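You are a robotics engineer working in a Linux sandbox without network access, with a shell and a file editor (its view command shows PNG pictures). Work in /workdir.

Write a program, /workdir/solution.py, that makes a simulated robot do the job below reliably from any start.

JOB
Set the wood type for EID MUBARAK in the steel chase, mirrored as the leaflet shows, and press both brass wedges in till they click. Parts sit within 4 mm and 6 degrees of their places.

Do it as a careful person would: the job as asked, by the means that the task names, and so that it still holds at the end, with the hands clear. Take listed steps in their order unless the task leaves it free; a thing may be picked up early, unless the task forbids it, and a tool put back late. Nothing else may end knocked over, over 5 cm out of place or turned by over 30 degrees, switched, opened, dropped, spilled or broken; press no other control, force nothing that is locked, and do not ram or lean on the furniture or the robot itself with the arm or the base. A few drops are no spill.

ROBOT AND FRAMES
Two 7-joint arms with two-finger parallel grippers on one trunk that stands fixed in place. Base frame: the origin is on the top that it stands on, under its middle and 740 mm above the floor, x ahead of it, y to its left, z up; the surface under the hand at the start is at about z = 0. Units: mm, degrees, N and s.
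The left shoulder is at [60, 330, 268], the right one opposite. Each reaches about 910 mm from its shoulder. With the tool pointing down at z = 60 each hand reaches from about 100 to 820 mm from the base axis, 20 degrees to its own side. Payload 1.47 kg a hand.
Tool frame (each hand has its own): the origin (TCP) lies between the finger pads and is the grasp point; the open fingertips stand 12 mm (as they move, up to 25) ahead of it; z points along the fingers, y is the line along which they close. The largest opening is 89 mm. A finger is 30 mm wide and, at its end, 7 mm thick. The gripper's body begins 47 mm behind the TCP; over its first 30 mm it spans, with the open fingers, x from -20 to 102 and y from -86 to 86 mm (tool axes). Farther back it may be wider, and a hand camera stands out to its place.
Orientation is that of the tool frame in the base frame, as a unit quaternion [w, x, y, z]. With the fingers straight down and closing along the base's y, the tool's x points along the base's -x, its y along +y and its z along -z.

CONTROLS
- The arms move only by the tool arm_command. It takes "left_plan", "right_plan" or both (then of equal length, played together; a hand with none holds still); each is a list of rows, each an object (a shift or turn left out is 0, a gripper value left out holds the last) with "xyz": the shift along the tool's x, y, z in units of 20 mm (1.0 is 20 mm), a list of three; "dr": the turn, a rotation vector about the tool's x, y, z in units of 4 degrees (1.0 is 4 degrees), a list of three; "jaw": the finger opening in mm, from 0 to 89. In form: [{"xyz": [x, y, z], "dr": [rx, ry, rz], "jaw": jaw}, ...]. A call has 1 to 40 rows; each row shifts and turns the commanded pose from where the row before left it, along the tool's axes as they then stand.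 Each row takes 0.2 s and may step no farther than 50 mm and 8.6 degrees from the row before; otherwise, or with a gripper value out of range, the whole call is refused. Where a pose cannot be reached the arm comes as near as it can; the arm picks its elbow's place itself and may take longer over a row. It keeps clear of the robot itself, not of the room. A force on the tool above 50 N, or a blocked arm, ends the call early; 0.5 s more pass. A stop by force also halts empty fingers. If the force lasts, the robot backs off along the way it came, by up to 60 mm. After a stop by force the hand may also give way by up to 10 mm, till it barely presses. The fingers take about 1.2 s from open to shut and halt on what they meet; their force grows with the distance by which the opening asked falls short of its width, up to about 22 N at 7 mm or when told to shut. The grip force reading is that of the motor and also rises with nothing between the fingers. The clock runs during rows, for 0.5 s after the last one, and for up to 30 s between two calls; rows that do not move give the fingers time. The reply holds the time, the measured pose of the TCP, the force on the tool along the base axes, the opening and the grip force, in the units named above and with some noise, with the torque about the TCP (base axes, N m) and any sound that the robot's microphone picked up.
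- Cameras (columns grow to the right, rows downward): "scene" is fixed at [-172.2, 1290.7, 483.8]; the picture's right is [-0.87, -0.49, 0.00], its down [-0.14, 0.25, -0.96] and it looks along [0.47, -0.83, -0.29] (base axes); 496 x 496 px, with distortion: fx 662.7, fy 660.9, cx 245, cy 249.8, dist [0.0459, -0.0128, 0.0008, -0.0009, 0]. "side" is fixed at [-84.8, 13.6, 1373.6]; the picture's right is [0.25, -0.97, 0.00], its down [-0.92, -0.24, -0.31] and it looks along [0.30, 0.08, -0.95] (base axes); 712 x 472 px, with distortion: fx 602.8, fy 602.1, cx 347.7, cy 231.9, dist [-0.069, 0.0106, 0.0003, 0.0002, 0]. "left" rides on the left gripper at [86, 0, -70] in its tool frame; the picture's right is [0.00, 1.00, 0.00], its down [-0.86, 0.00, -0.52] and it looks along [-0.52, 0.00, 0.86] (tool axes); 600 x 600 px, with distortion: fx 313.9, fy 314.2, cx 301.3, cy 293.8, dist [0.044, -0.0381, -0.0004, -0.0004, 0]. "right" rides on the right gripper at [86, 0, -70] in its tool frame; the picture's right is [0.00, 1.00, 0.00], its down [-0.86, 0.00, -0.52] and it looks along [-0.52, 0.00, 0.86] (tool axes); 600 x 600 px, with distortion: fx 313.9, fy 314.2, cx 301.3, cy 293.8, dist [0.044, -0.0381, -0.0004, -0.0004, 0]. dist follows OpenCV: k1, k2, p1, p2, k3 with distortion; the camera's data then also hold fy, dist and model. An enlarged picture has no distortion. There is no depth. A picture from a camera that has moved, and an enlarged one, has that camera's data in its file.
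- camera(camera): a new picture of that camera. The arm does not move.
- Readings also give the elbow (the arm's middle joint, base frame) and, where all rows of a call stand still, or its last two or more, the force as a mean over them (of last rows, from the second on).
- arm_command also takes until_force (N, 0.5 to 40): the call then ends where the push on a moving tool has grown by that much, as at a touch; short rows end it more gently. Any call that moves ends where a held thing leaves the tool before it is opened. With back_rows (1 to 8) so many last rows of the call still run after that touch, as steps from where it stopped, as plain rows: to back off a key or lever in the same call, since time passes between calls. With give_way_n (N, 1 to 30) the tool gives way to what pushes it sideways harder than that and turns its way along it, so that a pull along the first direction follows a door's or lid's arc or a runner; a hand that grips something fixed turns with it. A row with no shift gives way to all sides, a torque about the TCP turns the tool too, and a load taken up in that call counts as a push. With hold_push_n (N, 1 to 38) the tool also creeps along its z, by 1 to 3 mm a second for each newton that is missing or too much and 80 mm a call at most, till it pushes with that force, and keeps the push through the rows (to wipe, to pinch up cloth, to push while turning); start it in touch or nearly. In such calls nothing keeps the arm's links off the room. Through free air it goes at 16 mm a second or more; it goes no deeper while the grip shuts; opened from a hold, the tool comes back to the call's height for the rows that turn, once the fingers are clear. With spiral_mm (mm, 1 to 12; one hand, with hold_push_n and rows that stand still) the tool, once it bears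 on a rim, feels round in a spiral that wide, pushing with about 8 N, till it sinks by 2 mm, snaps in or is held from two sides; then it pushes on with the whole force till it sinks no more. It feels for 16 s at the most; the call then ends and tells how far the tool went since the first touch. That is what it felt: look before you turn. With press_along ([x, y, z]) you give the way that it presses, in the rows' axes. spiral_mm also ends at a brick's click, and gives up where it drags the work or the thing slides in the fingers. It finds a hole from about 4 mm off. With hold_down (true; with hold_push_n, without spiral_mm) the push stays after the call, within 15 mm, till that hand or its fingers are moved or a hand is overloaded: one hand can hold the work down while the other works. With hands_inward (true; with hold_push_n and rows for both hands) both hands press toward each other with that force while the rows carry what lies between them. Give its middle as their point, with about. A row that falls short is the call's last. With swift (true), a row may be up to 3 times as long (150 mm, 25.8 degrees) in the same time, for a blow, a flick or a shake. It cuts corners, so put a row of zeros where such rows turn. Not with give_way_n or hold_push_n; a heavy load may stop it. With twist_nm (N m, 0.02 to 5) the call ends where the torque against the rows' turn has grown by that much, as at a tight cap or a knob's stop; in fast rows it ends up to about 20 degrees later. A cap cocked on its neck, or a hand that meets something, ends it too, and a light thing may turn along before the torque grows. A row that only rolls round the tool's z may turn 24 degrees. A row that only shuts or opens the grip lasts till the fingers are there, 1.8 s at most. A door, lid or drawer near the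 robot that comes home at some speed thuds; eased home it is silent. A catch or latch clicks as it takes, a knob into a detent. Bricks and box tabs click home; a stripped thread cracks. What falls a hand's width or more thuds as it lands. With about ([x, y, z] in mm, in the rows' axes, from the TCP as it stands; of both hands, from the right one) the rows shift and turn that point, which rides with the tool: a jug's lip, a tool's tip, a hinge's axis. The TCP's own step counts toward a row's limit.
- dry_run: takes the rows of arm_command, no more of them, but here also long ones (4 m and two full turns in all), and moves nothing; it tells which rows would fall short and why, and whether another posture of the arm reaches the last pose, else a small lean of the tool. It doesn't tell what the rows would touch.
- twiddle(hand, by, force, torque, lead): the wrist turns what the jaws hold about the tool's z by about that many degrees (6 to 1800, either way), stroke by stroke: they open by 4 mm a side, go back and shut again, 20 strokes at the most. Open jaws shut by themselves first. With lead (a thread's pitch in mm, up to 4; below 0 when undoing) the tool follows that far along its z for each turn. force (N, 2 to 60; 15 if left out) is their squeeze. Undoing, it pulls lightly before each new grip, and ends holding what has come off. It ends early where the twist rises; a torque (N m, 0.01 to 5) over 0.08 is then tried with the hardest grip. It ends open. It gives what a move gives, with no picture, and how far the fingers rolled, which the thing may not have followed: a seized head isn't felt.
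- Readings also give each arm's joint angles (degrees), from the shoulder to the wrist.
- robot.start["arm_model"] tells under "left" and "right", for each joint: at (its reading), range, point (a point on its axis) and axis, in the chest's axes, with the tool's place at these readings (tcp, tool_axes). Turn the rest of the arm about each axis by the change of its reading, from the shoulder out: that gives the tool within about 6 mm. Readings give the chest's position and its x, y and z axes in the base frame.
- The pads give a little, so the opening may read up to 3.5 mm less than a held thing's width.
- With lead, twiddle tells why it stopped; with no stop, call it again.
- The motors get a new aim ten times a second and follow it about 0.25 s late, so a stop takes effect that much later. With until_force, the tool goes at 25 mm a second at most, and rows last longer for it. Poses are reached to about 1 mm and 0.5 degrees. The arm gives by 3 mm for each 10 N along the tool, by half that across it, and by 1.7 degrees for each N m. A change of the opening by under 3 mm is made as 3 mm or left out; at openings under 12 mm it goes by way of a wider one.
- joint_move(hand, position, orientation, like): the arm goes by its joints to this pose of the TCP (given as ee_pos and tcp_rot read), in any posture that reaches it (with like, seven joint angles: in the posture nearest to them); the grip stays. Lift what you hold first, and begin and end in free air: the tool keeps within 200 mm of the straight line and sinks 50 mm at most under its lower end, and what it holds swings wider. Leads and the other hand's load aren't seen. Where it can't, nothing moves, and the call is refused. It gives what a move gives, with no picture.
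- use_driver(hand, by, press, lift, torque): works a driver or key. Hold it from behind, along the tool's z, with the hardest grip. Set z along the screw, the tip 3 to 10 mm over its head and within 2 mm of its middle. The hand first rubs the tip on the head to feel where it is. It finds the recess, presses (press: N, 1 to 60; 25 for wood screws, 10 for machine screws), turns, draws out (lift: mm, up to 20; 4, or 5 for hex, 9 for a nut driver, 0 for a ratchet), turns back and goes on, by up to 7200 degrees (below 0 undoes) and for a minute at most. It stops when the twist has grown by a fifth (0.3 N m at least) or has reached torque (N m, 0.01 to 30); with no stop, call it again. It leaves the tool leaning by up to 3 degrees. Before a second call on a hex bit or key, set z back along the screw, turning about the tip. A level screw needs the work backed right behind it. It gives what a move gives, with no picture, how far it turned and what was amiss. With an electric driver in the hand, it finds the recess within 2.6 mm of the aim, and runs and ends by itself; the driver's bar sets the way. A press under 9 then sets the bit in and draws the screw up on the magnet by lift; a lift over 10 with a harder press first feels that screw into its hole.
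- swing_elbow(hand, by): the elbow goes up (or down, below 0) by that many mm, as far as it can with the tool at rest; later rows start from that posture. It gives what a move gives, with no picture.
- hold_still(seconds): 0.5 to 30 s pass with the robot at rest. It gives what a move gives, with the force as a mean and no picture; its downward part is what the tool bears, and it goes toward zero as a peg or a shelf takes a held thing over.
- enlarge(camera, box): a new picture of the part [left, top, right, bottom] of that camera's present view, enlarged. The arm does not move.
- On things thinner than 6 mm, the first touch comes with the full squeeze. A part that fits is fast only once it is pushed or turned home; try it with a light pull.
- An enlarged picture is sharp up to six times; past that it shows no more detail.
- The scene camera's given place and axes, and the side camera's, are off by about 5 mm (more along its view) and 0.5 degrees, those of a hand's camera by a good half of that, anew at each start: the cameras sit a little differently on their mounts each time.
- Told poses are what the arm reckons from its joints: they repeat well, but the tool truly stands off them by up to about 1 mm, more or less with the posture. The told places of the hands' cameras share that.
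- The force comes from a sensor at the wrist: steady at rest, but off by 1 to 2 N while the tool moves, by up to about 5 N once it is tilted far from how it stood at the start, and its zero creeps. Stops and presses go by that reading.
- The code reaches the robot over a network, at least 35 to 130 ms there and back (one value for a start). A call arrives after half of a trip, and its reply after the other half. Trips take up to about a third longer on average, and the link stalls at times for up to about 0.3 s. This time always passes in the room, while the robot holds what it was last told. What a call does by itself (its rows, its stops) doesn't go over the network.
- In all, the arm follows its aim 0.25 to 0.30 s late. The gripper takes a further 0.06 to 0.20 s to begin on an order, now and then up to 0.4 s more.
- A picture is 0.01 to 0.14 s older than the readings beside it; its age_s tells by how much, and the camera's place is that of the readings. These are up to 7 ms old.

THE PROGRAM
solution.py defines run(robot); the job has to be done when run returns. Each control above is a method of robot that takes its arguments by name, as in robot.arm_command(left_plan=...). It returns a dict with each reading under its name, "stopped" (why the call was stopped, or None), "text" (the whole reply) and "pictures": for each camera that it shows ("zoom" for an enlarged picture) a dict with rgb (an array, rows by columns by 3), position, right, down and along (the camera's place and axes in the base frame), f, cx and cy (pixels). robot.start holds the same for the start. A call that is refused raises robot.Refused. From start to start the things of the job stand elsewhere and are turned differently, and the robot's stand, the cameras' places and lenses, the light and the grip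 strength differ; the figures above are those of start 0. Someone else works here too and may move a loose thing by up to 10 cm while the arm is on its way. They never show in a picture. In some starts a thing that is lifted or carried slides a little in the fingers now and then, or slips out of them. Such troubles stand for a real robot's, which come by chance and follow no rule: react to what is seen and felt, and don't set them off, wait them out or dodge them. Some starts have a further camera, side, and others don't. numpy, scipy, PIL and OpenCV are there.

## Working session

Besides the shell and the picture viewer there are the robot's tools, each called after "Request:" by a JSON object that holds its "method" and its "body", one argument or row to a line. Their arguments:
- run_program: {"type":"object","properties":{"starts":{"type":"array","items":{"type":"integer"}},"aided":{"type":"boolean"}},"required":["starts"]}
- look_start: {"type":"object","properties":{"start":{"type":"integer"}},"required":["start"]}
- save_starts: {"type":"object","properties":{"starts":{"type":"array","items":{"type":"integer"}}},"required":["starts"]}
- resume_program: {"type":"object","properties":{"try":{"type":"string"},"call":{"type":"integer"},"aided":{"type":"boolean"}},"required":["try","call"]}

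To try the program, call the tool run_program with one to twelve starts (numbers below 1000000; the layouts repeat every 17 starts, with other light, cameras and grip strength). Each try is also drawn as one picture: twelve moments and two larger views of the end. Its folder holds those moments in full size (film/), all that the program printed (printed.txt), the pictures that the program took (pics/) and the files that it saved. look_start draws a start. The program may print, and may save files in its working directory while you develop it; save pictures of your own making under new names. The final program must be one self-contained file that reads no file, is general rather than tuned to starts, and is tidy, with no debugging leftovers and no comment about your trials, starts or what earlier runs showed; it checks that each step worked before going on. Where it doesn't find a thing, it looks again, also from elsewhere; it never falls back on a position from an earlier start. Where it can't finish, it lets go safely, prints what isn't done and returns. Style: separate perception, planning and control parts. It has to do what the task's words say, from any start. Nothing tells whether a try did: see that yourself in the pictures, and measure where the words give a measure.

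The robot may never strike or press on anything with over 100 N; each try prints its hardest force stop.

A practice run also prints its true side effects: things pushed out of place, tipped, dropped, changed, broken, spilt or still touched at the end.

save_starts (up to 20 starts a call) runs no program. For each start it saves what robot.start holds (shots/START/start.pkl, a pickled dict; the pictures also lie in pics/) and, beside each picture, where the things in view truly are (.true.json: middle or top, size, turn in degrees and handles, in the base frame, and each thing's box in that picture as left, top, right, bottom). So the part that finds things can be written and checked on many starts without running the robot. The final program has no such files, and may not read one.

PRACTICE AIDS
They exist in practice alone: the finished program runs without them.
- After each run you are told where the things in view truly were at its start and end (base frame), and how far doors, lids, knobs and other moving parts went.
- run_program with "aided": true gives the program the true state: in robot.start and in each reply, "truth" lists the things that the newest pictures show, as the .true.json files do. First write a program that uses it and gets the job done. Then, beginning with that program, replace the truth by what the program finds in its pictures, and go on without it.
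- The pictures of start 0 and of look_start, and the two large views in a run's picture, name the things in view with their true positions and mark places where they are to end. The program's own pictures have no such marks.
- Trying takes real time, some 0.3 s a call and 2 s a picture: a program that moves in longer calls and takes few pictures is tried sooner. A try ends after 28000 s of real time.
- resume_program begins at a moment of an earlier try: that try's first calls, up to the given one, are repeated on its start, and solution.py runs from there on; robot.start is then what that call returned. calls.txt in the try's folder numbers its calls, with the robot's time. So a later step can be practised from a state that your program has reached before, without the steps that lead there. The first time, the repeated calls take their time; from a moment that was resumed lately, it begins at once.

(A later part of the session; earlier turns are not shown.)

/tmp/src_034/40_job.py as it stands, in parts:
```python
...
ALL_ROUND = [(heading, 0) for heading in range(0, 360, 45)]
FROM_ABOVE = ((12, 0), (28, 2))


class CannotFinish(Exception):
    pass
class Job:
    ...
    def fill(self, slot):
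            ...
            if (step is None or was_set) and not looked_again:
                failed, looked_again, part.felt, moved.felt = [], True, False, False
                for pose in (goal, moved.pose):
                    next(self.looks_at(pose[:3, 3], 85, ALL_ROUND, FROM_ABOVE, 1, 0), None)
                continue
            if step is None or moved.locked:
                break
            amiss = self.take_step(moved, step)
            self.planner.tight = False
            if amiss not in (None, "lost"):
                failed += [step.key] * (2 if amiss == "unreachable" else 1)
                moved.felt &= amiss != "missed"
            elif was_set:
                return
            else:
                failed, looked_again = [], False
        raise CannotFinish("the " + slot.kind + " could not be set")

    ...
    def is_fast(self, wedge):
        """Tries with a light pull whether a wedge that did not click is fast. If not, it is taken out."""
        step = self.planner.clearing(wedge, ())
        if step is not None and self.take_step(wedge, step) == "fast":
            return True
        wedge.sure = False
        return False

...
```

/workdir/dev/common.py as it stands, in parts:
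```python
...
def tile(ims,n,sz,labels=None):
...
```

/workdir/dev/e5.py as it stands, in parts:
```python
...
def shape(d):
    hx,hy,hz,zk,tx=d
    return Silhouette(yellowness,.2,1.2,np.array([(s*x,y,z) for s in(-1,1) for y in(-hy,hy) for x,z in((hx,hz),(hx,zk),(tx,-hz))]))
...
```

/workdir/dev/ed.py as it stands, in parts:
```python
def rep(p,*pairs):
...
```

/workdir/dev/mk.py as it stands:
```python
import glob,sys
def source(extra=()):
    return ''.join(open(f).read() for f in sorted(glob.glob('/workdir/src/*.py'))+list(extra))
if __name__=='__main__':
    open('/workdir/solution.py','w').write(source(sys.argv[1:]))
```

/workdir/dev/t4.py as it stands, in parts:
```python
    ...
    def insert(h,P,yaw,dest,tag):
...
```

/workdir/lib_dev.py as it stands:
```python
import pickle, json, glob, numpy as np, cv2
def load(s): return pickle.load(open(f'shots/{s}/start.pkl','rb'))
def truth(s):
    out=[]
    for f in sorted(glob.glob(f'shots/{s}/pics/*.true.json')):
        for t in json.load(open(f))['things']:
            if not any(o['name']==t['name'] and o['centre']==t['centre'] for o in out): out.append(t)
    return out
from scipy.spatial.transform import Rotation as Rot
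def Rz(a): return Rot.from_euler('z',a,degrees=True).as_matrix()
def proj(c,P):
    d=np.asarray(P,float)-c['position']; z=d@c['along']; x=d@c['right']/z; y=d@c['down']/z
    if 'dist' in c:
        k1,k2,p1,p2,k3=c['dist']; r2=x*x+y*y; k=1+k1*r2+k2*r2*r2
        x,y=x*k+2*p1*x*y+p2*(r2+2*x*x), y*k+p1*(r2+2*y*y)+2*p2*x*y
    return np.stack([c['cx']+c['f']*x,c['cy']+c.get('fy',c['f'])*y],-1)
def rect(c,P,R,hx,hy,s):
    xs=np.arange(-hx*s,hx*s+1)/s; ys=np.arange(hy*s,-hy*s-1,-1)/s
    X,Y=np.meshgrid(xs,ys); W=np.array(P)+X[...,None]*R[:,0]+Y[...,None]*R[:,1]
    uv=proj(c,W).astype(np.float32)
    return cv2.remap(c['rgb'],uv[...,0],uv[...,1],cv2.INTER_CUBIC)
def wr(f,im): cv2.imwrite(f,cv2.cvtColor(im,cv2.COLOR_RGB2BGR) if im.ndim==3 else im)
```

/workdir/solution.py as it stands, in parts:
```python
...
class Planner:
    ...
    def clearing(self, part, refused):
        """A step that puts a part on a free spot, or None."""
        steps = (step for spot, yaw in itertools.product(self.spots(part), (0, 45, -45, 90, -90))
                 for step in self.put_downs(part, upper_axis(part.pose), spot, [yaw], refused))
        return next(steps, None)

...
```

Request:
{"method": "run_program", "body": {
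  "starts": [135,136,137,138,139,140,141,142,143,144,145,146]
}}

```text
start 135: the program ran to its end; ended at 575 s after 397 calls; force stops 0; side effects: none; picture: runs/036_start135/film.png
truly, at the start (base frame, mm): steel type chase middle [367.0, 27.0, 8.0], turned -179.0 degrees; crescent type block middle [455.0, -111.0, 12.0], turned -173.0 degrees; letter e type block middle [549.0, 295.0, 12.0], turned -99.0 degrees; letter i type block middle [94.0, -197.0, 12.0], turned -79.0 degrees; letter d type block middle [486.0, 144.0, 15.0], turned 162.0 degrees; star type block middle [364.0, 296.0, 17.0], turned -179.0 degrees; letter m type block middle [333.0, -119.0, 12.0], turned -113.0 degrees; letter u type block middle [126.0, 149.0, 12.0], turned 45.0 degrees; letter b type block middle [219.0, -329.0, 15.0], turned -159.0 degrees; letter a type block middle [252.0, -118.0, 12.0], turned 105.0 degrees; letter r type block middle [160.0, 224.0, 12.0], turned -3.0 degrees; letter a type block middle [170.0, 41.0, 12.0], turned 115.0 degrees; letter k type block middle [374.0, 229.0, 20.0], turned -87.0 degrees; brass wedge middle [479.0, 249.0, 15.0], turned 0.0 degrees; brass wedge middle [346.0, -298.0, 16.0], turned 28.0 degrees; type board middle [354.0, -246.0, 4.0], turned -84.0 degrees
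truly, at the end (base frame, mm): steel type chase middle [367.0, 27.0, 8.0], turned -179.0 degrees; crescent type block middle [312.0, -2.0, 17.0], turned -179.0 degrees; letter e type block middle [339.0, -1.0, 17.0], turned 180.0 degrees; letter i type block middle [357.0, -1.0, 17.0], turned 0.0 degrees; letter d type block middle [377.0, -1.0, 17.0], turned -180.0 degrees; star type block middle [407.0, 0.0, 17.0], turned -179.0 degrees; letter m type block middle [276.0, 54.0, 17.0], turned -179.0 degrees; letter u type block middle [307.0, 54.0, 17.0], turned -179.0 degrees; letter b type block middle [333.0, 54.0, 17.0], turned -179.0 degrees; letter a type block middle [415.0, 56.0, 17.0], turned -179.0 degrees; letter r type block middle [388.0, 55.0, 17.0], turned -179.0 degrees; letter a type block middle [360.0, 55.0, 17.0], turned -179.0 degrees; letter k type block middle [445.0, 56.0, 17.0], turned -179.0 degrees; brass wedge middle [468.0, 56.0, 15.0], turned -179.0 degrees; brass wedge middle [431.0, 0.0, 15.0], turned 1.0 degrees; type leaflet middle [611.0, -26.0, 133.0], turned -90.0 degrees
Done: the type is set and both wedges are pressed home.

start 136: the program ran to its end; ended at 628 s after 412 calls; force stops 0; side effects: none; picture: runs/036_start136/film.png
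truly, at the start (base frame, mm): steel type chase middle [264.0, 226.0, 8.0], turned 4.0 degrees; crescent type block middle [524.0, -71.0, 12.0], turned 82.0 degrees; letter e type block middle [130.0, 420.0, 12.0], turned 151.0 degrees; letter i type block middle [335.0, -202.0, 12.0], turned 22.0 degrees; letter d type block middle [315.0, 347.0, 20.0], turned -38.0 degrees; star type block middle [458.0, 395.0, 20.0], turned 93.0 degrees; letter m type block middle [406.0, -23.0, 20.0], turned -110.0 degrees; letter u type block middle [518.0, 507.0, 12.0], turned -161.0 degrees; letter b type block middle [279.0, 84.0, 12.0], turned 96.0 degrees; letter a type block middle [468.0, 93.0, 12.0], turned 140.0 degrees; letter r type block middle [444.0, 181.0, 12.0], turned -58.0 degrees; letter a type block middle [425.0, -93.0, 20.0], turned 131.0 degrees; letter k type block middle [293.0, 388.0, 20.0], turned -4.0 degrees; brass wedge middle [341.0, 527.0, 8.0], turned 80.0 degrees; brass wedge middle [458.0, 256.0, 8.0], turned 166.0 degrees; type board middle [347.0, -40.0, 4.0], turned -91.0 degrees
truly, at the end (base frame, mm): steel type chase middle [264.0, 226.0, 8.0], turned 4.0 degrees; crescent type block middle [317.0, 258.0, 17.0], turned 4.0 degrees; letter e type block middle [291.0, 256.0, 17.0], turned 4.0 degrees; letter i type block middle [273.0, 255.0, 17.0], turned 4.0 degrees; letter d type block middle [254.0, 253.0, 17.0], turned 4.0 degrees; star type block middle [224.0, 251.0, 17.0], turned 4.0 degrees; letter m type block middle [357.0, 205.0, 17.0], turned 4.0 degrees; letter u type block middle [326.0, 202.0, 17.0], turned 4.0 degrees; letter b type block middle [300.0, 200.0, 17.0], turned 4.0 degrees; letter a type block middle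 [273.0, 199.0, 17.0], turned 4.0 degrees; letter r type block middle [245.0, 197.0, 17.0], turned 4.0 degrees; letter a type block middle [218.0, 194.0, 17.0], turned 4.0 degrees; letter k type block middle [189.0, 192.0, 17.0], turned 4.0 degrees; brass wedge middle [165.0, 190.0, 15.0], turned 5.0 degrees; brass wedge middle [199.0, 249.0, 15.0], turned 5.0 degrees; type board middle [354.0, 403.0, 4.0], turned -90.0 degrees
Done: the type is set and both wedges are pressed home.

start 137: the program ran to its end; ended at 586 s after 397 calls; force stops 0; side effects: none; picture: runs/036_start137/film.png
truly, at the start (base frame, mm): steel type chase middle [329.0, 98.0, 8.0], turned -92.0 degrees; crescent type block middle [458.0, -8.0, 12.0], turned 17.0 degrees; letter e type block middle [473.0, 420.0, 16.0], turned 123.0 degrees; letter i type block middle [435.0, 181.0, 12.0], turned 121.0 degrees; letter d type block middle [193.0, 173.0, 12.0], turned -97.0 degrees; star type block middle [116.0, 138.0, 12.0], turned 154.0 degrees; letter m type block middle [338.0, -266.0, 12.0], turned -129.0 degrees; letter u type block middle [396.0, 332.0, 20.0], turned 172.0 degrees; letter b type block middle [527.0, -170.0, 12.0], turned 78.0 degrees; letter a type block middle [244.0, -182.0, 20.0], turned 93.0 degrees; letter r type block middle [263.0, 421.0, 20.0], turned 118.0 degrees; letter a type block middle [455.0, 81.0, 12.0], turned -115.0 degrees; letter k type block middle [201.0, -8.0, 12.0], turned 123.0 degrees; brass wedge middle [434.0, 278.0, 16.0], turned 65.0 degrees; brass wedge middle [492.0, 196.0, 8.0], turned 19.0 degrees; type leaflet middle [619.0, 90.0, 133.0], turned -90.0 degrees
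truly, at the end (base frame, mm): steel type chase middle [329.0, 98.0, 8.0], turned -92.0 degrees; crescent type block middle [355.0, 42.0, 17.0], turned -92.0 degrees; letter e type block middle [356.0, 68.0, 17.0], turned -92.0 degrees; letter i type block middle [357.0, 86.0, 17.0], turned -92.0 degrees; letter d type block middle [357.0, 105.0, 17.0], turned -92.0 degrees; star type block middle [359.0, 135.0, 17.0], turned -92.0 degrees; letter m type block middle [298.0, 8.0, 17.0], turned -92.0 degrees; letter u type block middle [299.0, 39.0, 17.0], turned -92.0 degrees; letter b type block middle [300.0, 65.0, 17.0], turned -92.0 degrees; letter a type block middle [303.0, 147.0, 17.0], turned -92.0 degrees; letter r type block middle [303.0, 120.0, 17.0], turned -92.0 degrees; letter a type block middle [301.0, 92.0, 17.0], turned -92.0 degrees; letter k type block middle [304.0, 177.0, 17.0], turned -92.0 degrees; brass wedge middle [360.0, 160.0, 15.0], turned -92.0 degrees; brass wedge middle [305.0, 200.0, 15.0], turned -92.0 degrees; type board middle [329.0, -152.0, 4.0], turned -89.0 degrees
truly, parts that move: door lever turns from 0 (shut) to 40 (open) degrees: -0 at the start, -0 to -0 on the way, -0 at the end
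Done: the type is set and both wedges are pressed home.

start 138: the program ran to its end; ended at 679 s after 420 calls; force stops 0; side effects: none; picture: runs/036_start138/film.png
truly, at the start (base frame, mm): steel type chase middle [379.0, -12.0, 8.0], turned -103.0 degrees; crescent type block middle [170.0, -296.0, 12.0], turned -76.0 degrees; letter e type block middle [330.0, 194.0, 20.0], turned -152.0 degrees; letter i type block middle [179.0, -78.0, 12.0], turned -151.0 degrees; letter d type block middle [179.0, 144.0, 12.0], turned -167.0 degrees; star type block middle [513.0, 326.0, 12.0], turned 72.0 degrees; letter m type block middle [222.0, 21.0, 12.0], turned 71.0 degrees; letter u type block middle [148.0, 254.0, 12.0], turned -50.0 degrees; letter b type block middle [241.0, -39.0, 12.0], turned 68.0 degrees; letter a type block middle [495.0, -264.0, 16.0], turned -29.0 degrees; letter r type block middle [565.0, 249.0, 12.0], turned -156.0 degrees; letter a type block middle [126.0, -19.0, 12.0], turned -42.0 degrees; letter k type block middle [463.0, 253.0, 20.0], turned 109.0 degrees; brass wedge middle [227.0, 242.0, 16.0], turned -51.0 degrees; brass wedge middle [273.0, -310.0, 16.0], turned 166.0 degrees; type board middle [350.0, -253.0, 4.0], turned -87.0 degrees
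truly, at the end (base frame, mm): steel type chase middle [379.0, -12.0, 8.0], turned -103.0 degrees; crescent type block middle [394.0, -72.0, 17.0], turned -103.0 degrees; letter e type block middle [400.0, -46.0, 17.0], turned -103.0 degrees; letter i type block middle [404.0, -29.0, 17.0], turned 77.0 degrees; letter d type block middle [408.0, -10.0, 17.0], turned -103.0 degrees; star type block middle [415.0, 19.0, 17.0], turned -103.0 degrees; letter m type block middle [331.0, -94.0, 17.0], turned -103.0 degrees; letter u type block middle [338.0, -64.0, 17.0], turned -103.0 degrees; letter b type block middle [344.0, -39.0, 17.0], turned -103.0 degrees; letter a type block middle [363.0, 42.0, 17.0], turned -103.0 degrees; letter r type block middle [357.0, 15.0, 17.0], turned -103.0 degrees; letter a type block middle [351.0, -12.0, 17.0], turned -103.0 degrees; letter k type block middle [369.0, 70.0, 17.0], turned -103.0 degrees; brass wedge middle [421.0, 43.0, 15.0], turned -103.0 degrees; brass wedge middle [375.0, 93.0, 15.0], turned -104.0 degrees; type board middle [350.0, -253.0, 4.0], turned -87.0 degrees
Done: the type is set and both wedges are pressed home.

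start 139: the program ran to its end; ended at 595 s after 406 calls; force stops 0; side effects: none; picture: runs/036_start139/film.png
truly, at the start (base frame, mm): steel type chase middle [330.0, 1.0, 8.0], turned -88.0 degrees; crescent type block middle [185.0, 8.0, 12.0], turned 84.0 degrees; letter e type block middle [429.0, 318.0, 20.0], turned 48.0 degrees; letter i type block middle [468.0, -187.0, 12.0], turned 176.0 degrees; letter d type block middle [150.0, 79.0, 12.0], turned 171.0 degrees; star type block middle [207.0, 133.0, 12.0], turned 124.0 degrees; letter m type block middle [376.0, -372.0, 12.0], turned -25.0 degrees; letter u type block middle [135.0, 266.0, 12.0], turned 58.0 degrees; letter b type block middle [380.0, -293.0, 20.0], turned -42.0 degrees; letter a type block middle [281.0, -199.0, 20.0], turned -38.0 degrees; letter r type block middle [439.0, 89.0, 12.0], turned -173.0 degrees; letter a type block middle [306.0, -292.0, 20.0], turned 84.0 degrees; letter k type block middle [452.0, 262.0, 20.0], turned -167.0 degrees; brass wedge middle [212.0, -62.0, 8.0], turned 21.0 degrees; brass wedge middle [459.0, -53.0, 8.0], turned -93.0 degrees; type leaflet middle [619.0, -10.0, 133.0], turned -90.0 degrees
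truly, at the end (base frame, mm): steel type chase middle [330.0, 1.0, 8.0], turned -88.0 degrees; crescent type block middle [360.0, -54.0, 17.0], turned -88.0 degrees; letter e type block middle [360.0, -27.0, 17.0], turned -88.0 degrees; letter i type block middle [359.0, -10.0, 17.0], turned -88.0 degrees; letter d type block middle [358.0, 10.0, 17.0], turned -88.0 degrees; star type block middle [357.0, 39.0, 17.0], turned -88.0 degrees; letter m type block middle [305.0, -92.0, 17.0], turned -88.0 degrees; letter u type block middle [304.0, -60.0, 17.0], turned -88.0 degrees; letter b type block middle [303.0, -34.0, 17.0], turned -88.0 degrees; letter a type block middle [303.0, -7.0, 17.0], turned -88.0 degrees; letter r type block middle [301.0, 21.0, 17.0], turned -88.0 degrees; letter a type block middle [301.0, 48.0, 17.0], turned -88.0 degrees; letter k type block middle [300.0, 78.0, 17.0], turned -88.0 degrees; brass wedge middle [299.0, 101.0, 15.0], turned -90.0 degrees; brass wedge middle [356.0, 65.0, 15.0], turned -88.0 degrees; type board middle [343.0, 261.0, 4.0], turned -91.0 degrees
Done: the type is set and both wedges are pressed home.

start 140: the program ran to its end; ended at 585 s after 380 calls; force stops 0; side effects: none; picture: runs/036_start140/film.png
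truly, at the start (base frame, mm): steel type chase middle [345.0, -10.0, 8.0], turned -90.0 degrees; crescent type block middle [519.0, -300.0, 12.0], turned -26.0 degrees; letter e type block middle [193.0, -7.0, 12.0], turned 90.0 degrees; letter i type block middle [165.0, -98.0, 12.0], turned -52.0 degrees; letter d type block middle [416.0, 315.0, 12.0], turned -48.0 degrees; star type block middle [465.0, 104.0, 12.0], turned 144.0 degrees; letter m type block middle [150.0, -244.0, 12.0], turned 80.0 degrees; letter u type block middle [485.0, 177.0, 17.0], turned 127.0 degrees; letter b type block middle [232.0, -115.0, 12.0], turned -146.0 degrees; letter a type block middle [325.0, -211.0, 20.0], turned 116.0 degrees; letter r type block middle [237.0, 329.0, 12.0], turned 166.0 degrees; letter a type block middle [262.0, -326.0, 16.0], turned -123.0 degrees; letter k type block middle [95.0, 143.0, 12.0], turned 123.0 degrees; brass wedge middle [184.0, 116.0, 8.0], turned 114.0 degrees; brass wedge middle [392.0, -297.0, 16.0], turned -99.0 degrees; type board middle [345.0, -238.0, 4.0], turned -90.0 degrees
truly, at the end (base frame, mm): steel type chase middle [345.0, -10.0, 8.0], turned -90.0 degrees; crescent type block middle [373.0, -65.0, 17.0], turned -90.0 degrees; letter e type block middle [373.0, -39.0, 17.0], turned -90.0 degrees; letter i type block middle [373.0, -21.0, 17.0], turned 90.0 degrees; letter d type block middle [373.0, -2.0, 17.0], turned -90.0 degrees; star type block middle [373.0, 28.0, 17.0], turned -90.0 degrees; letter m type block middle [317.0, -101.0, 17.0], turned -90.0 degrees; letter u type block middle [317.0, -70.0, 17.0], turned -90.0 degrees; letter b type block middle [317.0, -44.0, 17.0], turned -90.0 degrees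; letter a type block middle [317.0, -17.0, 17.0], turned -90.0 degrees; letter r type block middle [317.0, 11.0, 17.0], turned -90.0 degrees; letter a type block middle [317.0, 39.0, 17.0], turned -90.0 degrees; letter k type block middle [317.0, 68.0, 17.0], turned -90.0 degrees; brass wedge middle [373.0, 53.0, 15.0], turned -90.0 degrees; brass wedge middle [317.0, 91.0, 15.0], turned -90.0 degrees; type board middle [345.0, 218.0, 4.0], turned -90.0 degrees
Done: the type is set and both wedges are pressed home.

start 141: the program ran to its end; ended at 545 s after 366 calls; force stops 0; side effects: none; picture: runs/036_start141/film.png
truly, at the start (base frame, mm): steel type chase middle [199.0, 143.0, 8.0], turned -88.0 degrees; crescent type block middle [324.0, -44.0, 20.0], turned 74.0 degrees; letter e type block middle [353.0, 120.0, 12.0], turned 90.0 degrees; letter i type block middle [150.0, -173.0, 12.0], turned -113.0 degrees; letter d type block middle [383.0, 323.0, 20.0], turned 14.0 degrees; star type block middle [375.0, 445.0, 18.0], turned 56.0 degrees; letter m type block middle [139.0, -38.0, 12.0], turned -147.0 degrees; letter u type block middle [84.0, 442.0, 12.0], turned 39.0 degrees; letter b type block middle [377.0, -197.0, 12.0], turned 15.0 degrees; letter a type block middle [397.0, 59.0, 12.0], turned 57.0 degrees; letter r type block middle [318.0, 243.0, 12.0], turned -11.0 degrees; letter a type block middle [193.0, -100.0, 20.0], turned 109.0 degrees; letter k type block middle [364.0, 188.0, 12.0], turned -87.0 degrees; brass wedge middle [303.0, 492.0, 8.0], turned 160.0 degrees; brass wedge middle [328.0, 34.0, 8.0], turned -167.0 degrees; type leaflet middle [569.0, 95.0, 133.0], turned -91.0 degrees
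truly, at the end (base frame, mm): steel type chase middle [199.0, 143.0, 8.0], turned -88.0 degrees; crescent type block middle [229.0, 89.0, 17.0], turned -88.0 degrees; letter e type block middle [228.0, 115.0, 17.0], turned -88.0 degrees; letter i type block middle [227.0, 133.0, 17.0], turned 92.0 degrees; letter d type block middle [227.0, 152.0, 17.0], turned -88.0 degrees; star type block middle [225.0, 182.0, 17.0], turned -88.0 degrees; letter m type block middle [175.0, 50.0, 17.0], turned -88.0 degrees; letter u type block middle [174.0, 82.0, 17.0], turned -88.0 degrees; letter b type block middle [172.0, 108.0, 17.0], turned -88.0 degrees; letter a type block middle [169.0, 190.0, 17.0], turned -88.0 degrees; letter r type block middle [170.0, 162.0, 17.0], turned -88.0 degrees; letter a type block middle [171.0, 135.0, 17.0], turned -88.0 degrees; letter k type block middle [168.0, 219.0, 17.0], turned -88.0 degrees; brass wedge middle [167.0, 243.0, 15.0], turned -86.0 degrees; brass wedge middle [224.0, 207.0, 15.0], turned -88.0 degrees; type board middle [295.0, -88.0, 4.0], turned -90.0 degrees
Done: the type is set and both wedges are pressed home.

start 142: the program ran to its end; ended at 581 s after 416 calls; force stops 0; side effects: none; picture: runs/036_start142/film.png
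truly, at the start (base frame, mm): steel type chase middle [224.0, 65.0, 8.0], turned 0.0 degrees; crescent type block middle [466.0, 15.0, 12.0], turned 19.0 degrees; letter e type block middle [375.0, 173.0, 12.0], turned 23.0 degrees; letter i type block middle [144.0, -136.0, 12.0], turned -102.0 degrees; letter d type block middle [395.0, 41.0, 12.0], turned 91.0 degrees; star type block middle [421.0, 380.0, 20.0], turned -24.0 degrees; letter m type block middle [298.0, -256.0, 12.0], turned -151.0 degrees; letter u type block middle [318.0, 374.0, 20.0], turned -131.0 degrees; letter b type block middle [323.0, -150.0, 20.0], turned 4.0 degrees; letter a type block middle [393.0, -98.0, 20.0], turned 168.0 degrees; letter r type block middle [219.0, 185.0, 12.0], turned -104.0 degrees; letter a type block middle [180.0, -64.0, 12.0], turned -98.0 degrees; letter k type block middle [190.0, 295.0, 20.0], turned 108.0 degrees; brass wedge middle [271.0, 187.0, 8.0], turned 167.0 degrees; brass wedge middle [408.0, -9.0, 8.0], turned 38.0 degrees; type board middle [345.0, -138.0, 4.0], turned -90.0 degrees
truly, at the end (base frame, mm): steel type chase middle [224.0, 65.0, 8.0], turned 0.0 degrees; crescent type block middle [279.0, 93.0, 17.0], turned 0.0 degrees; letter e type block middle [253.0, 93.0, 17.0], turned 0.0 degrees; letter i type block middle [235.0, 93.0, 17.0], turned -180.0 degrees; letter d type block middle [215.0, 93.0, 17.0], turned 0.0 degrees; star type block middle [186.0, 92.0, 17.0], turned 0.0 degrees; letter m type block middle [316.0, 37.0, 17.0], turned 0.0 degrees; letter u type block middle [284.0, 37.0, 17.0], turned 0.0 degrees; letter b type block middle [258.0, 37.0, 17.0], turned 1.0 degrees; letter a type block middle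 [176.0, 37.0, 17.0], turned 1.0 degrees; letter r type block middle [203.0, 37.0, 17.0], turned 1.0 degrees; letter a type block middle [231.0, 37.0, 17.0], turned 1.0 degrees; letter k type block middle [146.0, 36.0, 17.0], turned 1.0 degrees; brass wedge middle [161.0, 92.0, 15.0], turned 0.0 degrees; brass wedge middle [123.0, 36.0, 15.0], turned 0.0 degrees; type board middle [345.0, -138.0, 4.0], turned -90.0 degrees
Done: the type is set and both wedges are pressed home.

start 143: the program ran to its end; ended at 558 s after 376 calls; force stops 0; side effects: none; picture: runs/036_start143/film.png
truly, at the start (base frame, mm): steel type chase middle [345.0, -10.0, 8.0], turned -90.0 degrees; crescent type block middle [156.0, -81.0, 12.0], turned -58.0 degrees; letter e type block middle [452.0, 207.0, 20.0], turned 1.0 degrees; letter i type block middle [434.0, -180.0, 20.0], turned 92.0 degrees; letter d type block middle [214.0, 339.0, 12.0], turned -162.0 degrees; star type block middle [234.0, 23.0, 12.0], turned -3.0 degrees; letter m type block middle [228.0, 109.0, 12.0], turned -124.0 degrees; letter u type block middle [239.0, 216.0, 18.0], turned 28.0 degrees; letter b type block middle [148.0, -239.0, 12.0], turned 83.0 degrees; letter a type block middle [473.0, 49.0, 12.0], turned 83.0 degrees; letter r type block middle [467.0, 106.0, 12.0], turned -114.0 degrees; letter a type block middle [419.0, -345.0, 12.0], turned 80.0 degrees; letter k type block middle [483.0, 280.0, 20.0], turned 68.0 degrees; brass wedge middle [164.0, 242.0, 8.0], turned 150.0 degrees; brass wedge middle [230.0, -75.0, 8.0], turned 93.0 degrees; type leaflet middle [619.0, -10.0, 133.0], turned -90.0 degrees
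truly, at the end (base frame, mm): steel type chase middle [345.0, -10.0, 8.0], turned -90.0 degrees; crescent type block middle [373.0, -65.0, 17.0], turned -90.0 degrees; letter e type block middle [373.0, -39.0, 17.0], turned -90.0 degrees; letter i type block middle [373.0, -21.0, 17.0], turned -90.0 degrees; letter d type block middle [373.0, -2.0, 17.0], turned -90.0 degrees; star type block middle [373.0, 28.0, 17.0], turned -90.0 degrees; letter m type block middle [317.0, -101.0, 17.0], turned -90.0 degrees; letter u type block middle [317.0, -70.0, 17.0], turned -90.0 degrees; letter b type block middle [317.0, -44.0, 17.0], turned -90.0 degrees; letter a type block middle [317.0, -17.0, 17.0], turned -90.0 degrees; letter r type block middle [317.0, 11.0, 17.0], turned -90.0 degrees; letter a type block middle [317.0, 38.0, 17.0], turned -90.0 degrees; letter k type block middle [317.0, 68.0, 17.0], turned -90.0 degrees; brass wedge middle [317.0, 91.0, 15.0], turned 90.0 degrees; brass wedge middle [373.0, 53.0, 15.0], turned -90.0 degrees; type board middle [345.0, -238.0, 4.0], turned -90.0 degrees
Done: the type is set and both wedges are pressed home.

start 144: the program ran to its end; ended at 535 s after 392 calls; force stops 0; side effects: none; picture: runs/036_start144/film.png
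truly, at the start (base frame, mm): steel type chase middle [417.0, 394.0, 8.0], turned 140.0 degrees; crescent type block middle [249.0, 390.0, 12.0], turned -53.0 degrees; letter e type block middle [664.0, 517.0, 20.0], turned -135.0 degrees; letter i type block middle [487.0, 99.0, 12.0], turned 24.0 degrees; letter d type block middle [528.0, 203.0, 12.0], turned 96.0 degrees; star type block middle [731.0, 442.0, 20.0], turned 128.0 degrees; letter m type block middle [399.0, 234.0, 12.0], turned -136.0 degrees; letter u type block middle [583.0, 698.0, 12.0], turned 176.0 degrees; letter b type block middle [301.0, 59.0, 20.0], turned -179.0 degrees; letter a type block middle [634.0, 302.0, 12.0], turned 149.0 degrees; letter r type block middle [472.0, 561.0, 12.0], turned -70.0 degrees; letter a type block middle [312.0, 107.0, 20.0], turned -42.0 degrees; letter k type block middle [815.0, 453.0, 20.0], turned 88.0 degrees; brass wedge middle [755.0, 582.0, 10.0], turned 38.0 degrees; brass wedge middle [554.0, 262.0, 8.0], turned 74.0 degrees; type leaflet middle [713.0, 121.0, 133.0], turned -135.0 degrees
truly, at the end (base frame, mm): steel type chase middle [417.0, 395.0, 8.0], turned 140.0 degrees; crescent type block middle [357.0, 408.0, 17.0], turned 140.0 degrees; letter e type block middle [377.0, 391.0, 17.0], turned 140.0 degrees; letter i type block middle [391.0, 380.0, 17.0], turned 140.0 degrees; letter d type block middle [406.0, 368.0, 17.0], turned 140.0 degrees; star type block middle [429.0, 349.0, 17.0], turned 140.0 degrees; letter m type block middle [364.0, 474.0, 17.0], turned 140.0 degrees; letter u type block middle [388.0, 454.0, 17.0], turned 140.0 degrees; letter b type block middle [408.0, 438.0, 17.0], turned 140.0 degrees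; letter a type block middle [430.0, 421.0, 17.0], turned 140.0 degrees; letter r type block middle [451.0, 403.0, 17.0], turned 140.0 degrees; letter a type block middle [472.0, 385.0, 17.0], turned 140.0 degrees; letter k type block middle [495.0, 367.0, 17.0], turned 140.0 degrees; brass wedge middle [513.0, 352.0, 15.0], turned -40.0 degrees; brass wedge middle [448.0, 333.0, 15.0], turned 140.0 degrees; type board middle [722.0, 488.0, 4.0], turned -136.0 degrees
truly, parts that move: light switch rocker turns from -7 (shut) to 7 (open) degrees: 7 at the start, 7 to 7 on the way, 7 at the end
Done: the type is set and both wedges are pressed home.

start 145: the program ran to its end; ended at 553 s after 377 calls; force stops 0; side effects: none; picture: runs/036_start145/film.png
truly, at the start (base frame, mm): steel type chase middle [324.0, 94.0, 8.0], turned -88.0 degrees; crescent type block middle [155.0, 41.0, 12.0], turned -95.0 degrees; letter e type block middle [443.0, 130.0, 12.0], turned 133.0 degrees; letter i type block middle [205.0, 22.0, 12.0], turned 44.0 degrees; letter d type block middle [305.0, 302.0, 20.0], turned -170.0 degrees; star type block middle [382.0, 436.0, 12.0], turned 66.0 degrees; letter m type block middle [458.0, -263.0, 12.0], turned 63.0 degrees; letter u type block middle [164.0, 280.0, 12.0], turned 156.0 degrees; letter b type block middle [113.0, -172.0, 12.0], turned -91.0 degrees; letter a type block middle [272.0, -148.0, 20.0], turned -104.0 degrees; letter r type block middle [203.0, 148.0, 12.0], turned -155.0 degrees; letter a type block middle [136.0, 115.0, 12.0], turned 47.0 degrees; letter k type block middle [187.0, 444.0, 12.0], turned -167.0 degrees; brass wedge middle [489.0, 315.0, 12.0], turned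 0.0 degrees; brass wedge middle [275.0, -71.0, 16.0], turned -89.0 degrees; type board middle [309.0, -122.0, 4.0], turned -90.0 degrees
truly, at the end (base frame, mm): steel type chase middle [324.0, 94.0, 8.0], turned -88.0 degrees; crescent type block middle [354.0, 40.0, 17.0], turned -88.0 degrees; letter e type block middle [353.0, 66.0, 17.0], turned -88.0 degrees; letter i type block middle [352.0, 84.0, 17.0], turned -88.0 degrees; letter d type block middle [351.0, 104.0, 17.0], turned -88.0 degrees; star type block middle [350.0, 133.0, 17.0], turned -87.0 degrees; letter m type block middle [300.0, 1.0, 17.0], turned -88.0 degrees; letter u type block middle [298.0, 33.0, 17.0], turned -88.0 degrees; letter b type block middle [297.0, 59.0, 17.0], turned -88.0 degrees; letter a type block middle [294.0, 141.0, 17.0], turned -88.0 degrees; letter r type block middle [295.0, 114.0, 17.0], turned -88.0 degrees; letter a type block middle [296.0, 86.0, 17.0], turned -88.0 degrees; letter k type block middle [293.0, 171.0, 17.0], turned -88.0 degrees; brass wedge middle [349.0, 158.0, 15.0], turned -87.0 degrees; brass wedge middle [292.0, 194.0, 15.0], turned -88.0 degrees; type board middle [309.0, -122.0, 4.0], turned -90.0 degrees
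Done: the type is set and both wedges are pressed home.

start 146: the program ran to its end; ended at 767 s after 522 calls; force stops 0; side effects: none; picture: runs/036_start146/film.png
truly, at the start (base frame, mm): steel type chase middle [355.0, 2.0, 8.0], turned -88.0 degrees; crescent type block middle [472.0, -388.0, 12.0], turned -41.0 degrees; letter e type block middle [462.0, 243.0, 20.0], turned 152.0 degrees; letter i type block middle [395.0, -334.0, 12.0], turned 103.0 degrees; letter d type block middle [161.0, 80.0, 12.0], turned 100.0 degrees; star type block middle [130.0, 141.0, 12.0], turned -138.0 degrees; letter m type block middle [144.0, 8.0, 12.0], turned 109.0 degrees; letter u type block middle [236.0, 49.0, 12.0], turned -98.0 degrees; letter b type block middle [112.0, -71.0, 12.0], turned -169.0 degrees; letter a type block middle [209.0, -38.0, 12.0], turned -111.0 degrees; letter r type block middle [305.0, 320.0, 12.0], turned 155.0 degrees; letter a type block middle [232.0, -100.0, 12.0], turned 4.0 degrees; letter k type block middle [158.0, 249.0, 12.0], turned 57.0 degrees; brass wedge middle [414.0, 298.0, 10.0], turned 92.0 degrees; brass wedge middle [401.0, -192.0, 16.0], turned 43.0 degrees; type board middle [345.0, -238.0, 4.0], turned -90.0 degrees
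truly, at the end (base frame, mm): steel type chase middle [355.0, 2.0, 8.0], turned -88.0 degrees; crescent type block middle [385.0, -52.0, 17.0], turned -88.0 degrees; letter e type block middle [384.0, -26.0, 17.0], turned -88.0 degrees; letter i type block middle [383.0, -8.0, 17.0], turned -88.0 degrees; letter d type block middle [383.0, 11.0, 17.0], turned -88.0 degrees; star type block middle [381.0, 41.0, 17.0], turned -88.0 degrees; letter m type block middle [330.0, -90.0, 17.0], turned -88.0 degrees; letter u type block middle [329.0, -59.0, 17.0], turned -88.0 degrees; letter b type block middle [328.0, -33.0, 17.0], turned -88.0 degrees; letter a type block middle [327.0, -6.0, 17.0], turned -88.0 degrees; letter r type block middle [326.0, 22.0, 17.0], turned -88.0 degrees; letter a type block middle [325.0, 49.0, 17.0], turned -88.0 degrees; letter k type block middle [324.0, 79.0, 17.0], turned -88.0 degrees; brass wedge middle [380.0, 66.0, 15.0], turned -88.0 degrees; brass wedge middle [323.0, 102.0, 15.0], turned 92.0 degrees; type leaflet middle [607.0, 20.0, 133.0], turned -87.0 degrees
Done: the type is set and both wedges are pressed home.
```

```bash
cd /workdir; ls runs/036_start146; head -20 runs/036_start146/calls.txt | cut -c1-260; cat runs/036_start146/printed.txt; grep -c . runs/036_start146/calls.txt; grep -h -i -o -E "(thud|left the tool|leaves|slid|snap|click)[a-z ]*" runs/036_*/calls.txt | sort | uniq -c
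```

```text
calls.txt
film
film.png
pics
printed.txt
solution.py
1 2.7 s enlarge
2 4.0 s enlarge
3 5.3 s enlarge
4 6.0 s enlarge
5 6.5 s enlarge
6 7.1 s enlarge
7 7.7 s enlarge
8 8.3 s enlarge
9 8.7 s enlarge
10 9.1 s enlarge
11 9.5 s enlarge
12 13.9 s joint_move
13 16.0 s joint_move
14 17.2 s hold_still
15 17.3 s camera
16 17.8 s enlarge
17 18.5 s enlarge
18 19.1 s enlarge
19 19.8 s enlarge
20 22.7 s joint_move
Done: the type is set and both wedges are pressed home.
522
```

View /workdir/runs/036_start146/film.png

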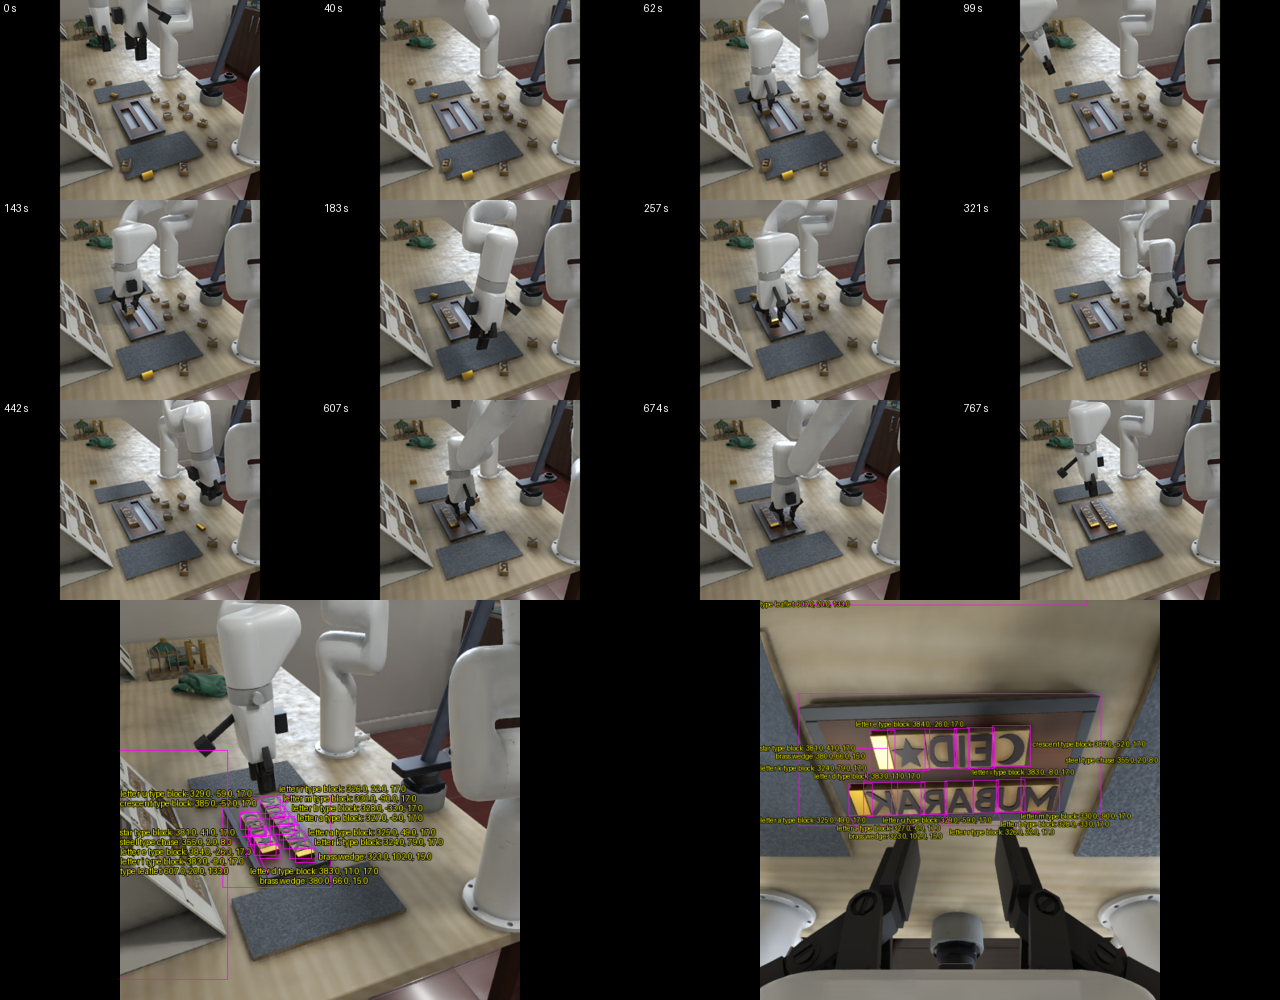

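```bash
cd /workdir; awk '$2>225 && $2<480 {printf "%s:%s:%s ", $1,int($2),substr($4,1,3)}' runs/036_start146/calls.txt; echo; python3 - <<'EOF'
import sys; sys.path.insert(0,'dev')
from common import *
calls=[l.split() for l in open('runs/036_start146/calls.txt')]
pc=[c for c in calls if c[3] in('enlarge','camera')]
fs=sorted(f for f in glob.glob('runs/036_start146/pics/*.png') if not f.split('/')[-1].startswith('000'))
print(len(pc),len(fs))
sel=[(c,f) for c,f in zip(pc,fs) if 225<float(c[1])<480]
print(len(sel))
ims=[cv2.cvtColor(cv2.imread(f),cv2.COLOR_BGR2RGB) for c,f in sel]
wr('/tmp/a.png',tile(ims,8,190,[c[0]+' '+c[1] for c,f in sel]))
EOF
```

```text
159:225:hol 160:225:cam 161:225:dry 162:226:arm 163:227:hol 164:227:cam 165:231:arm 166:233:arm 167:234:arm 168:235:hol 169:235:enl 170:238:joi 171:239:joi 172:242:joi 173:243:hol 174:243:enl 175:243:dry 176:244:arm 177:248:arm 178:249:arm 179:250:arm 180:250:dry 181:253:arm 182:255:hol 183:255:cam 184:257:arm 185:269:arm 186:272:arm 187:273:arm 188:275:arm 189:276:hol 190:276:enl 191:278:arm 192:279:arm 193:282:arm 194:286:arm 195:287:arm 196:288:hol 197:288:enl 198:291:arm 199:291:arm 200:294:arm 201:299:arm 202:300:arm 203:302:hol 204:302:enl 205:304:arm 206:305:hol 207:305:enl 208:305:dry 209:309:arm 210:311:arm 211:313:arm 212:313:dry 213:315:arm 214:317:hol 215:317:cam 216:320:arm 217:321:arm 218:323:arm 219:324:hol 220:324:enl 221:327:joi 222:328:hol 223:328:enl 224:331:joi 225:335:joi 226:337:joi 227:341:joi 228:342:hol 229:342:enl 230:342:dry 231:344:arm 232:347:arm 233:349:arm 234:350:arm 235:350:dry 236:354:arm 237:356:hol 238:356:cam 239:359:arm 240:360:arm 241:362:arm 242:363:hol 243:363:enl 244:366:joi 245:368:joi 246:371:joi 247:373:joi 248:374:hol 249:374:enl 250:381:joi 251:382:hol 252:382:enl 253:382:dry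 254:384:arm 255:387:arm 256:389:arm 257:390:arm 258:390:dry 259:393:arm 260:394:hol 261:394:cam 262:398:arm 263:399:arm 264:400:arm 265:401:hol 266:401:enl 267:405:joi 268:407:joi 269:408:hol 270:408:enl 271:409:dry 272:411:arm 273:414:arm 274:415:arm 275:416:arm 276:416:dry 277:420:arm 278:421:hol 279:421:cam 280:424:arm 281:426:arm 282:427:arm 283:428:hol 284:428:enl 285:430:joi 286:431:hol 287:431:enl 288:431:dry 289:432:arm 290:436:arm 291:437:arm 292:438:arm 293:440:arm 294:441:arm 295:442:hol 296:442:enl 297:444:joi 298:445:hol 299:445:enl 300:450:joi 301:451:hol 302:451:enl 303:451:dry 304:453:arm 305:456:arm 306:458:arm 307:459:arm 308:459:dry 309:462:arm 310:463:hol 311:463:cam 312:466:arm 313:467:arm 314:468:arm 315:470:arm 316:471:hol 317:471:enl 318:473:joi 319:475:joi 320:476:hol 321:476:enl 322:476:dry 323:477:arm 
100 100
29
```

View /tmp/a.png

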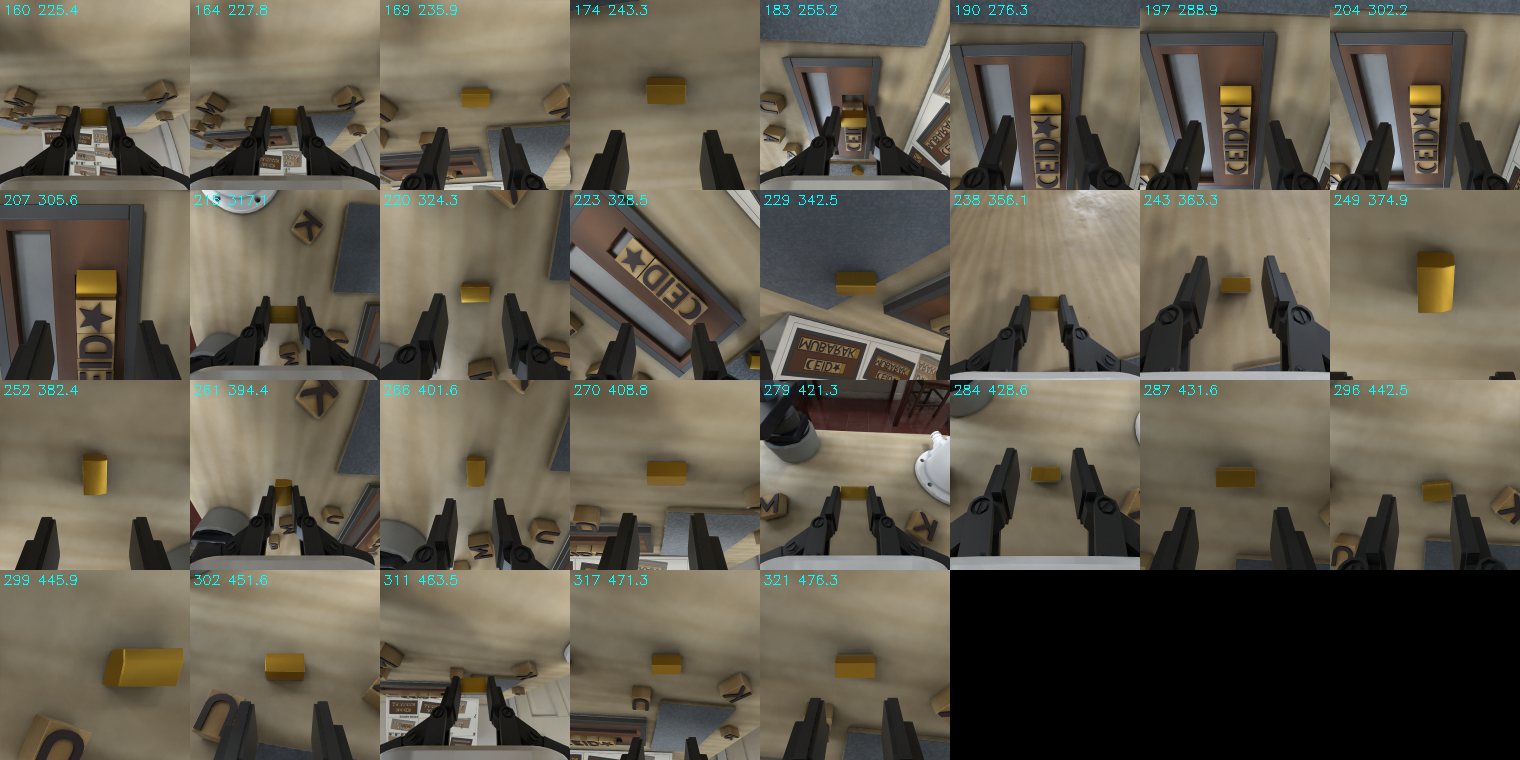

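```bash
cd /workdir; awk '$2>150 && $2<230 {printf "%s:%s:%s ", $1,int($2),substr($4,1,3)}' runs/036_start146/calls.txt; echo; python3 - <<'EOF'
import sys; sys.path.insert(0,'dev')
from common import *
calls=[l.split() for l in open('runs/036_start146/calls.txt')]
pc=[c for c in calls if c[3] in('enlarge','camera')]
fs=sorted(f for f in glob.glob('runs/036_start146/pics/*.png') if not f.split('/')[-1].startswith('000'))
sel=[(c,f) for c,f in zip(pc,fs) if 195<float(c[1])<260 or c[0] in('207','220')]
ims=[]
for c,f in sel:
    im=cv2.cvtColor(cv2.imread(f),cv2.COLOR_BGR2RGB); h,w=im.shape[:2]
    ims.append(im[int(.3*h):int(.8*h),int(.25*w):int(.75*w)])
wr('/tmp/a.png',tile(ims,5,300,[c[0]+' '+c[1] for c,f in sel]))
EOF
```

```text
104:150:arm 105:152:arm 106:153:hol 107:153:enl 108:156:joi 109:157:hol 110:157:enl 111:157:dry 112:158:arm 113:162:arm 114:163:arm 115:164:arm 116:164:dry 117:167:arm 118:168:hol 119:168:cam 120:171:arm 121:173:arm 122:174:arm 123:175:arm 124:176:hol 125:177:enl 126:179:arm 127:180:hol 128:180:enl 129:182:joi 130:184:hol 131:184:enl 132:188:joi 133:189:joi 134:190:hol 135:190:enl 136:191:dry 137:192:arm 138:195:arm 139:196:arm 140:198:arm 141:199:arm 142:202:arm 143:204:arm 144:205:arm 145:206:hol 146:206:enl 147:209:arm 148:211:hol 149:211:enl 150:211:dry 151:212:arm 152:215:arm 153:217:arm 154:218:arm 155:219:arm 156:221:joi 157:223:joi 158:224:arm 159:225:hol 160:225:cam 161:225:dry 162:226:arm 163:227:hol 164:227:cam 
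```

View /tmp/a.png

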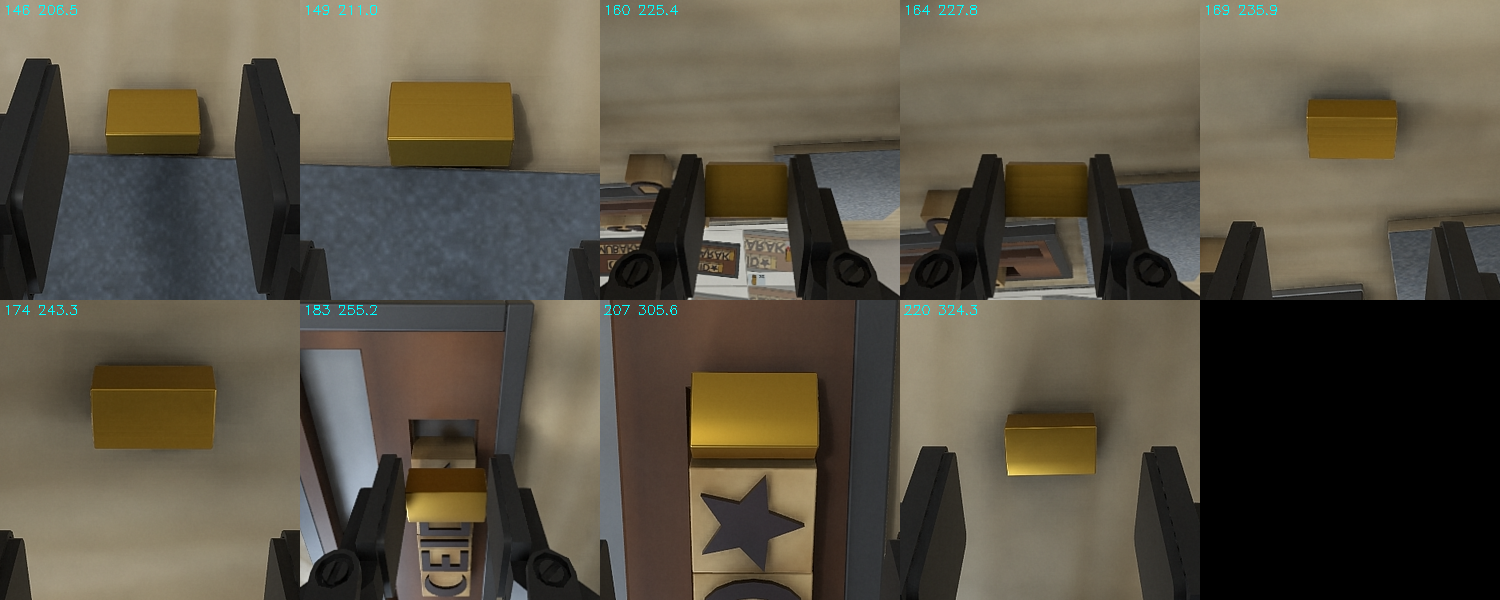

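```bash
cd /workdir; python3 - <<'EOF'
import sys; sys.path.insert(0,'dev')
from ed import rep
rep('40_job.py','''FROM_ABOVE = ((12, 0), (28, 2))
''','''FROM_ABOVE = ((12, 0), (28, 2))
SETBACKS = {"lost": "slipped out of the fingers", "missed": "was not gripped", "fast": "did not come loose",
            "elsewhere": "did not lie as expected", "unreachable": "could not be moved as planned"}
''','''            self.planner.tight = False
            if amiss not in''','''            self.planner.tight = False
            if amiss:
                print("The %s %s; trying again." % (moved.kind, SETBACKS[amiss]))
            if amiss not in''','''        step = self.planner.clearing(wedge, ())
''','''        print("A wedge did not click; trying whether it is fast.")
        step = self.planner.clearing(wedge, ())
''')
EOF
grep -n 'amiss = "\|return "' src/40_job.py; python3 dev/mk.py; python3 -c "import solution"; awk 'length>120' solution.py | wc -l; diff solution.py /tmp/solution_final_036.py; md5sum solution.py
```

```text
275:            return "unreachable"
278:            return "elsewhere"
282:            return "elsewhere"
284:            return "unreachable"
287:        amiss = "missed"
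297:                amiss = "fast"
427:            amiss = "unreachable"
430:            amiss = "lost"
546:        return "not in its place: %s; wedges pressed home: %d of %d" % (missing, locked, len(LINES))
0
2013,2014d2012
< SETBACKS = {"lost": "slipped out of the fingers", "missed": "was not gripped", "fast": "did not come loose",
<             "elsewhere": "did not lie as expected", "unreachable": "could not be moved as planned"}
2470,2471d2467
<             if amiss:
<                 print("The %s %s; trying again." % (moved.kind, SETBACKS[amiss]))
2505d2500
<         print("A wedge did not click; trying whether it is fast.")
3d89f688a880b84ee7489b849e5ed9f9  solution.py
```

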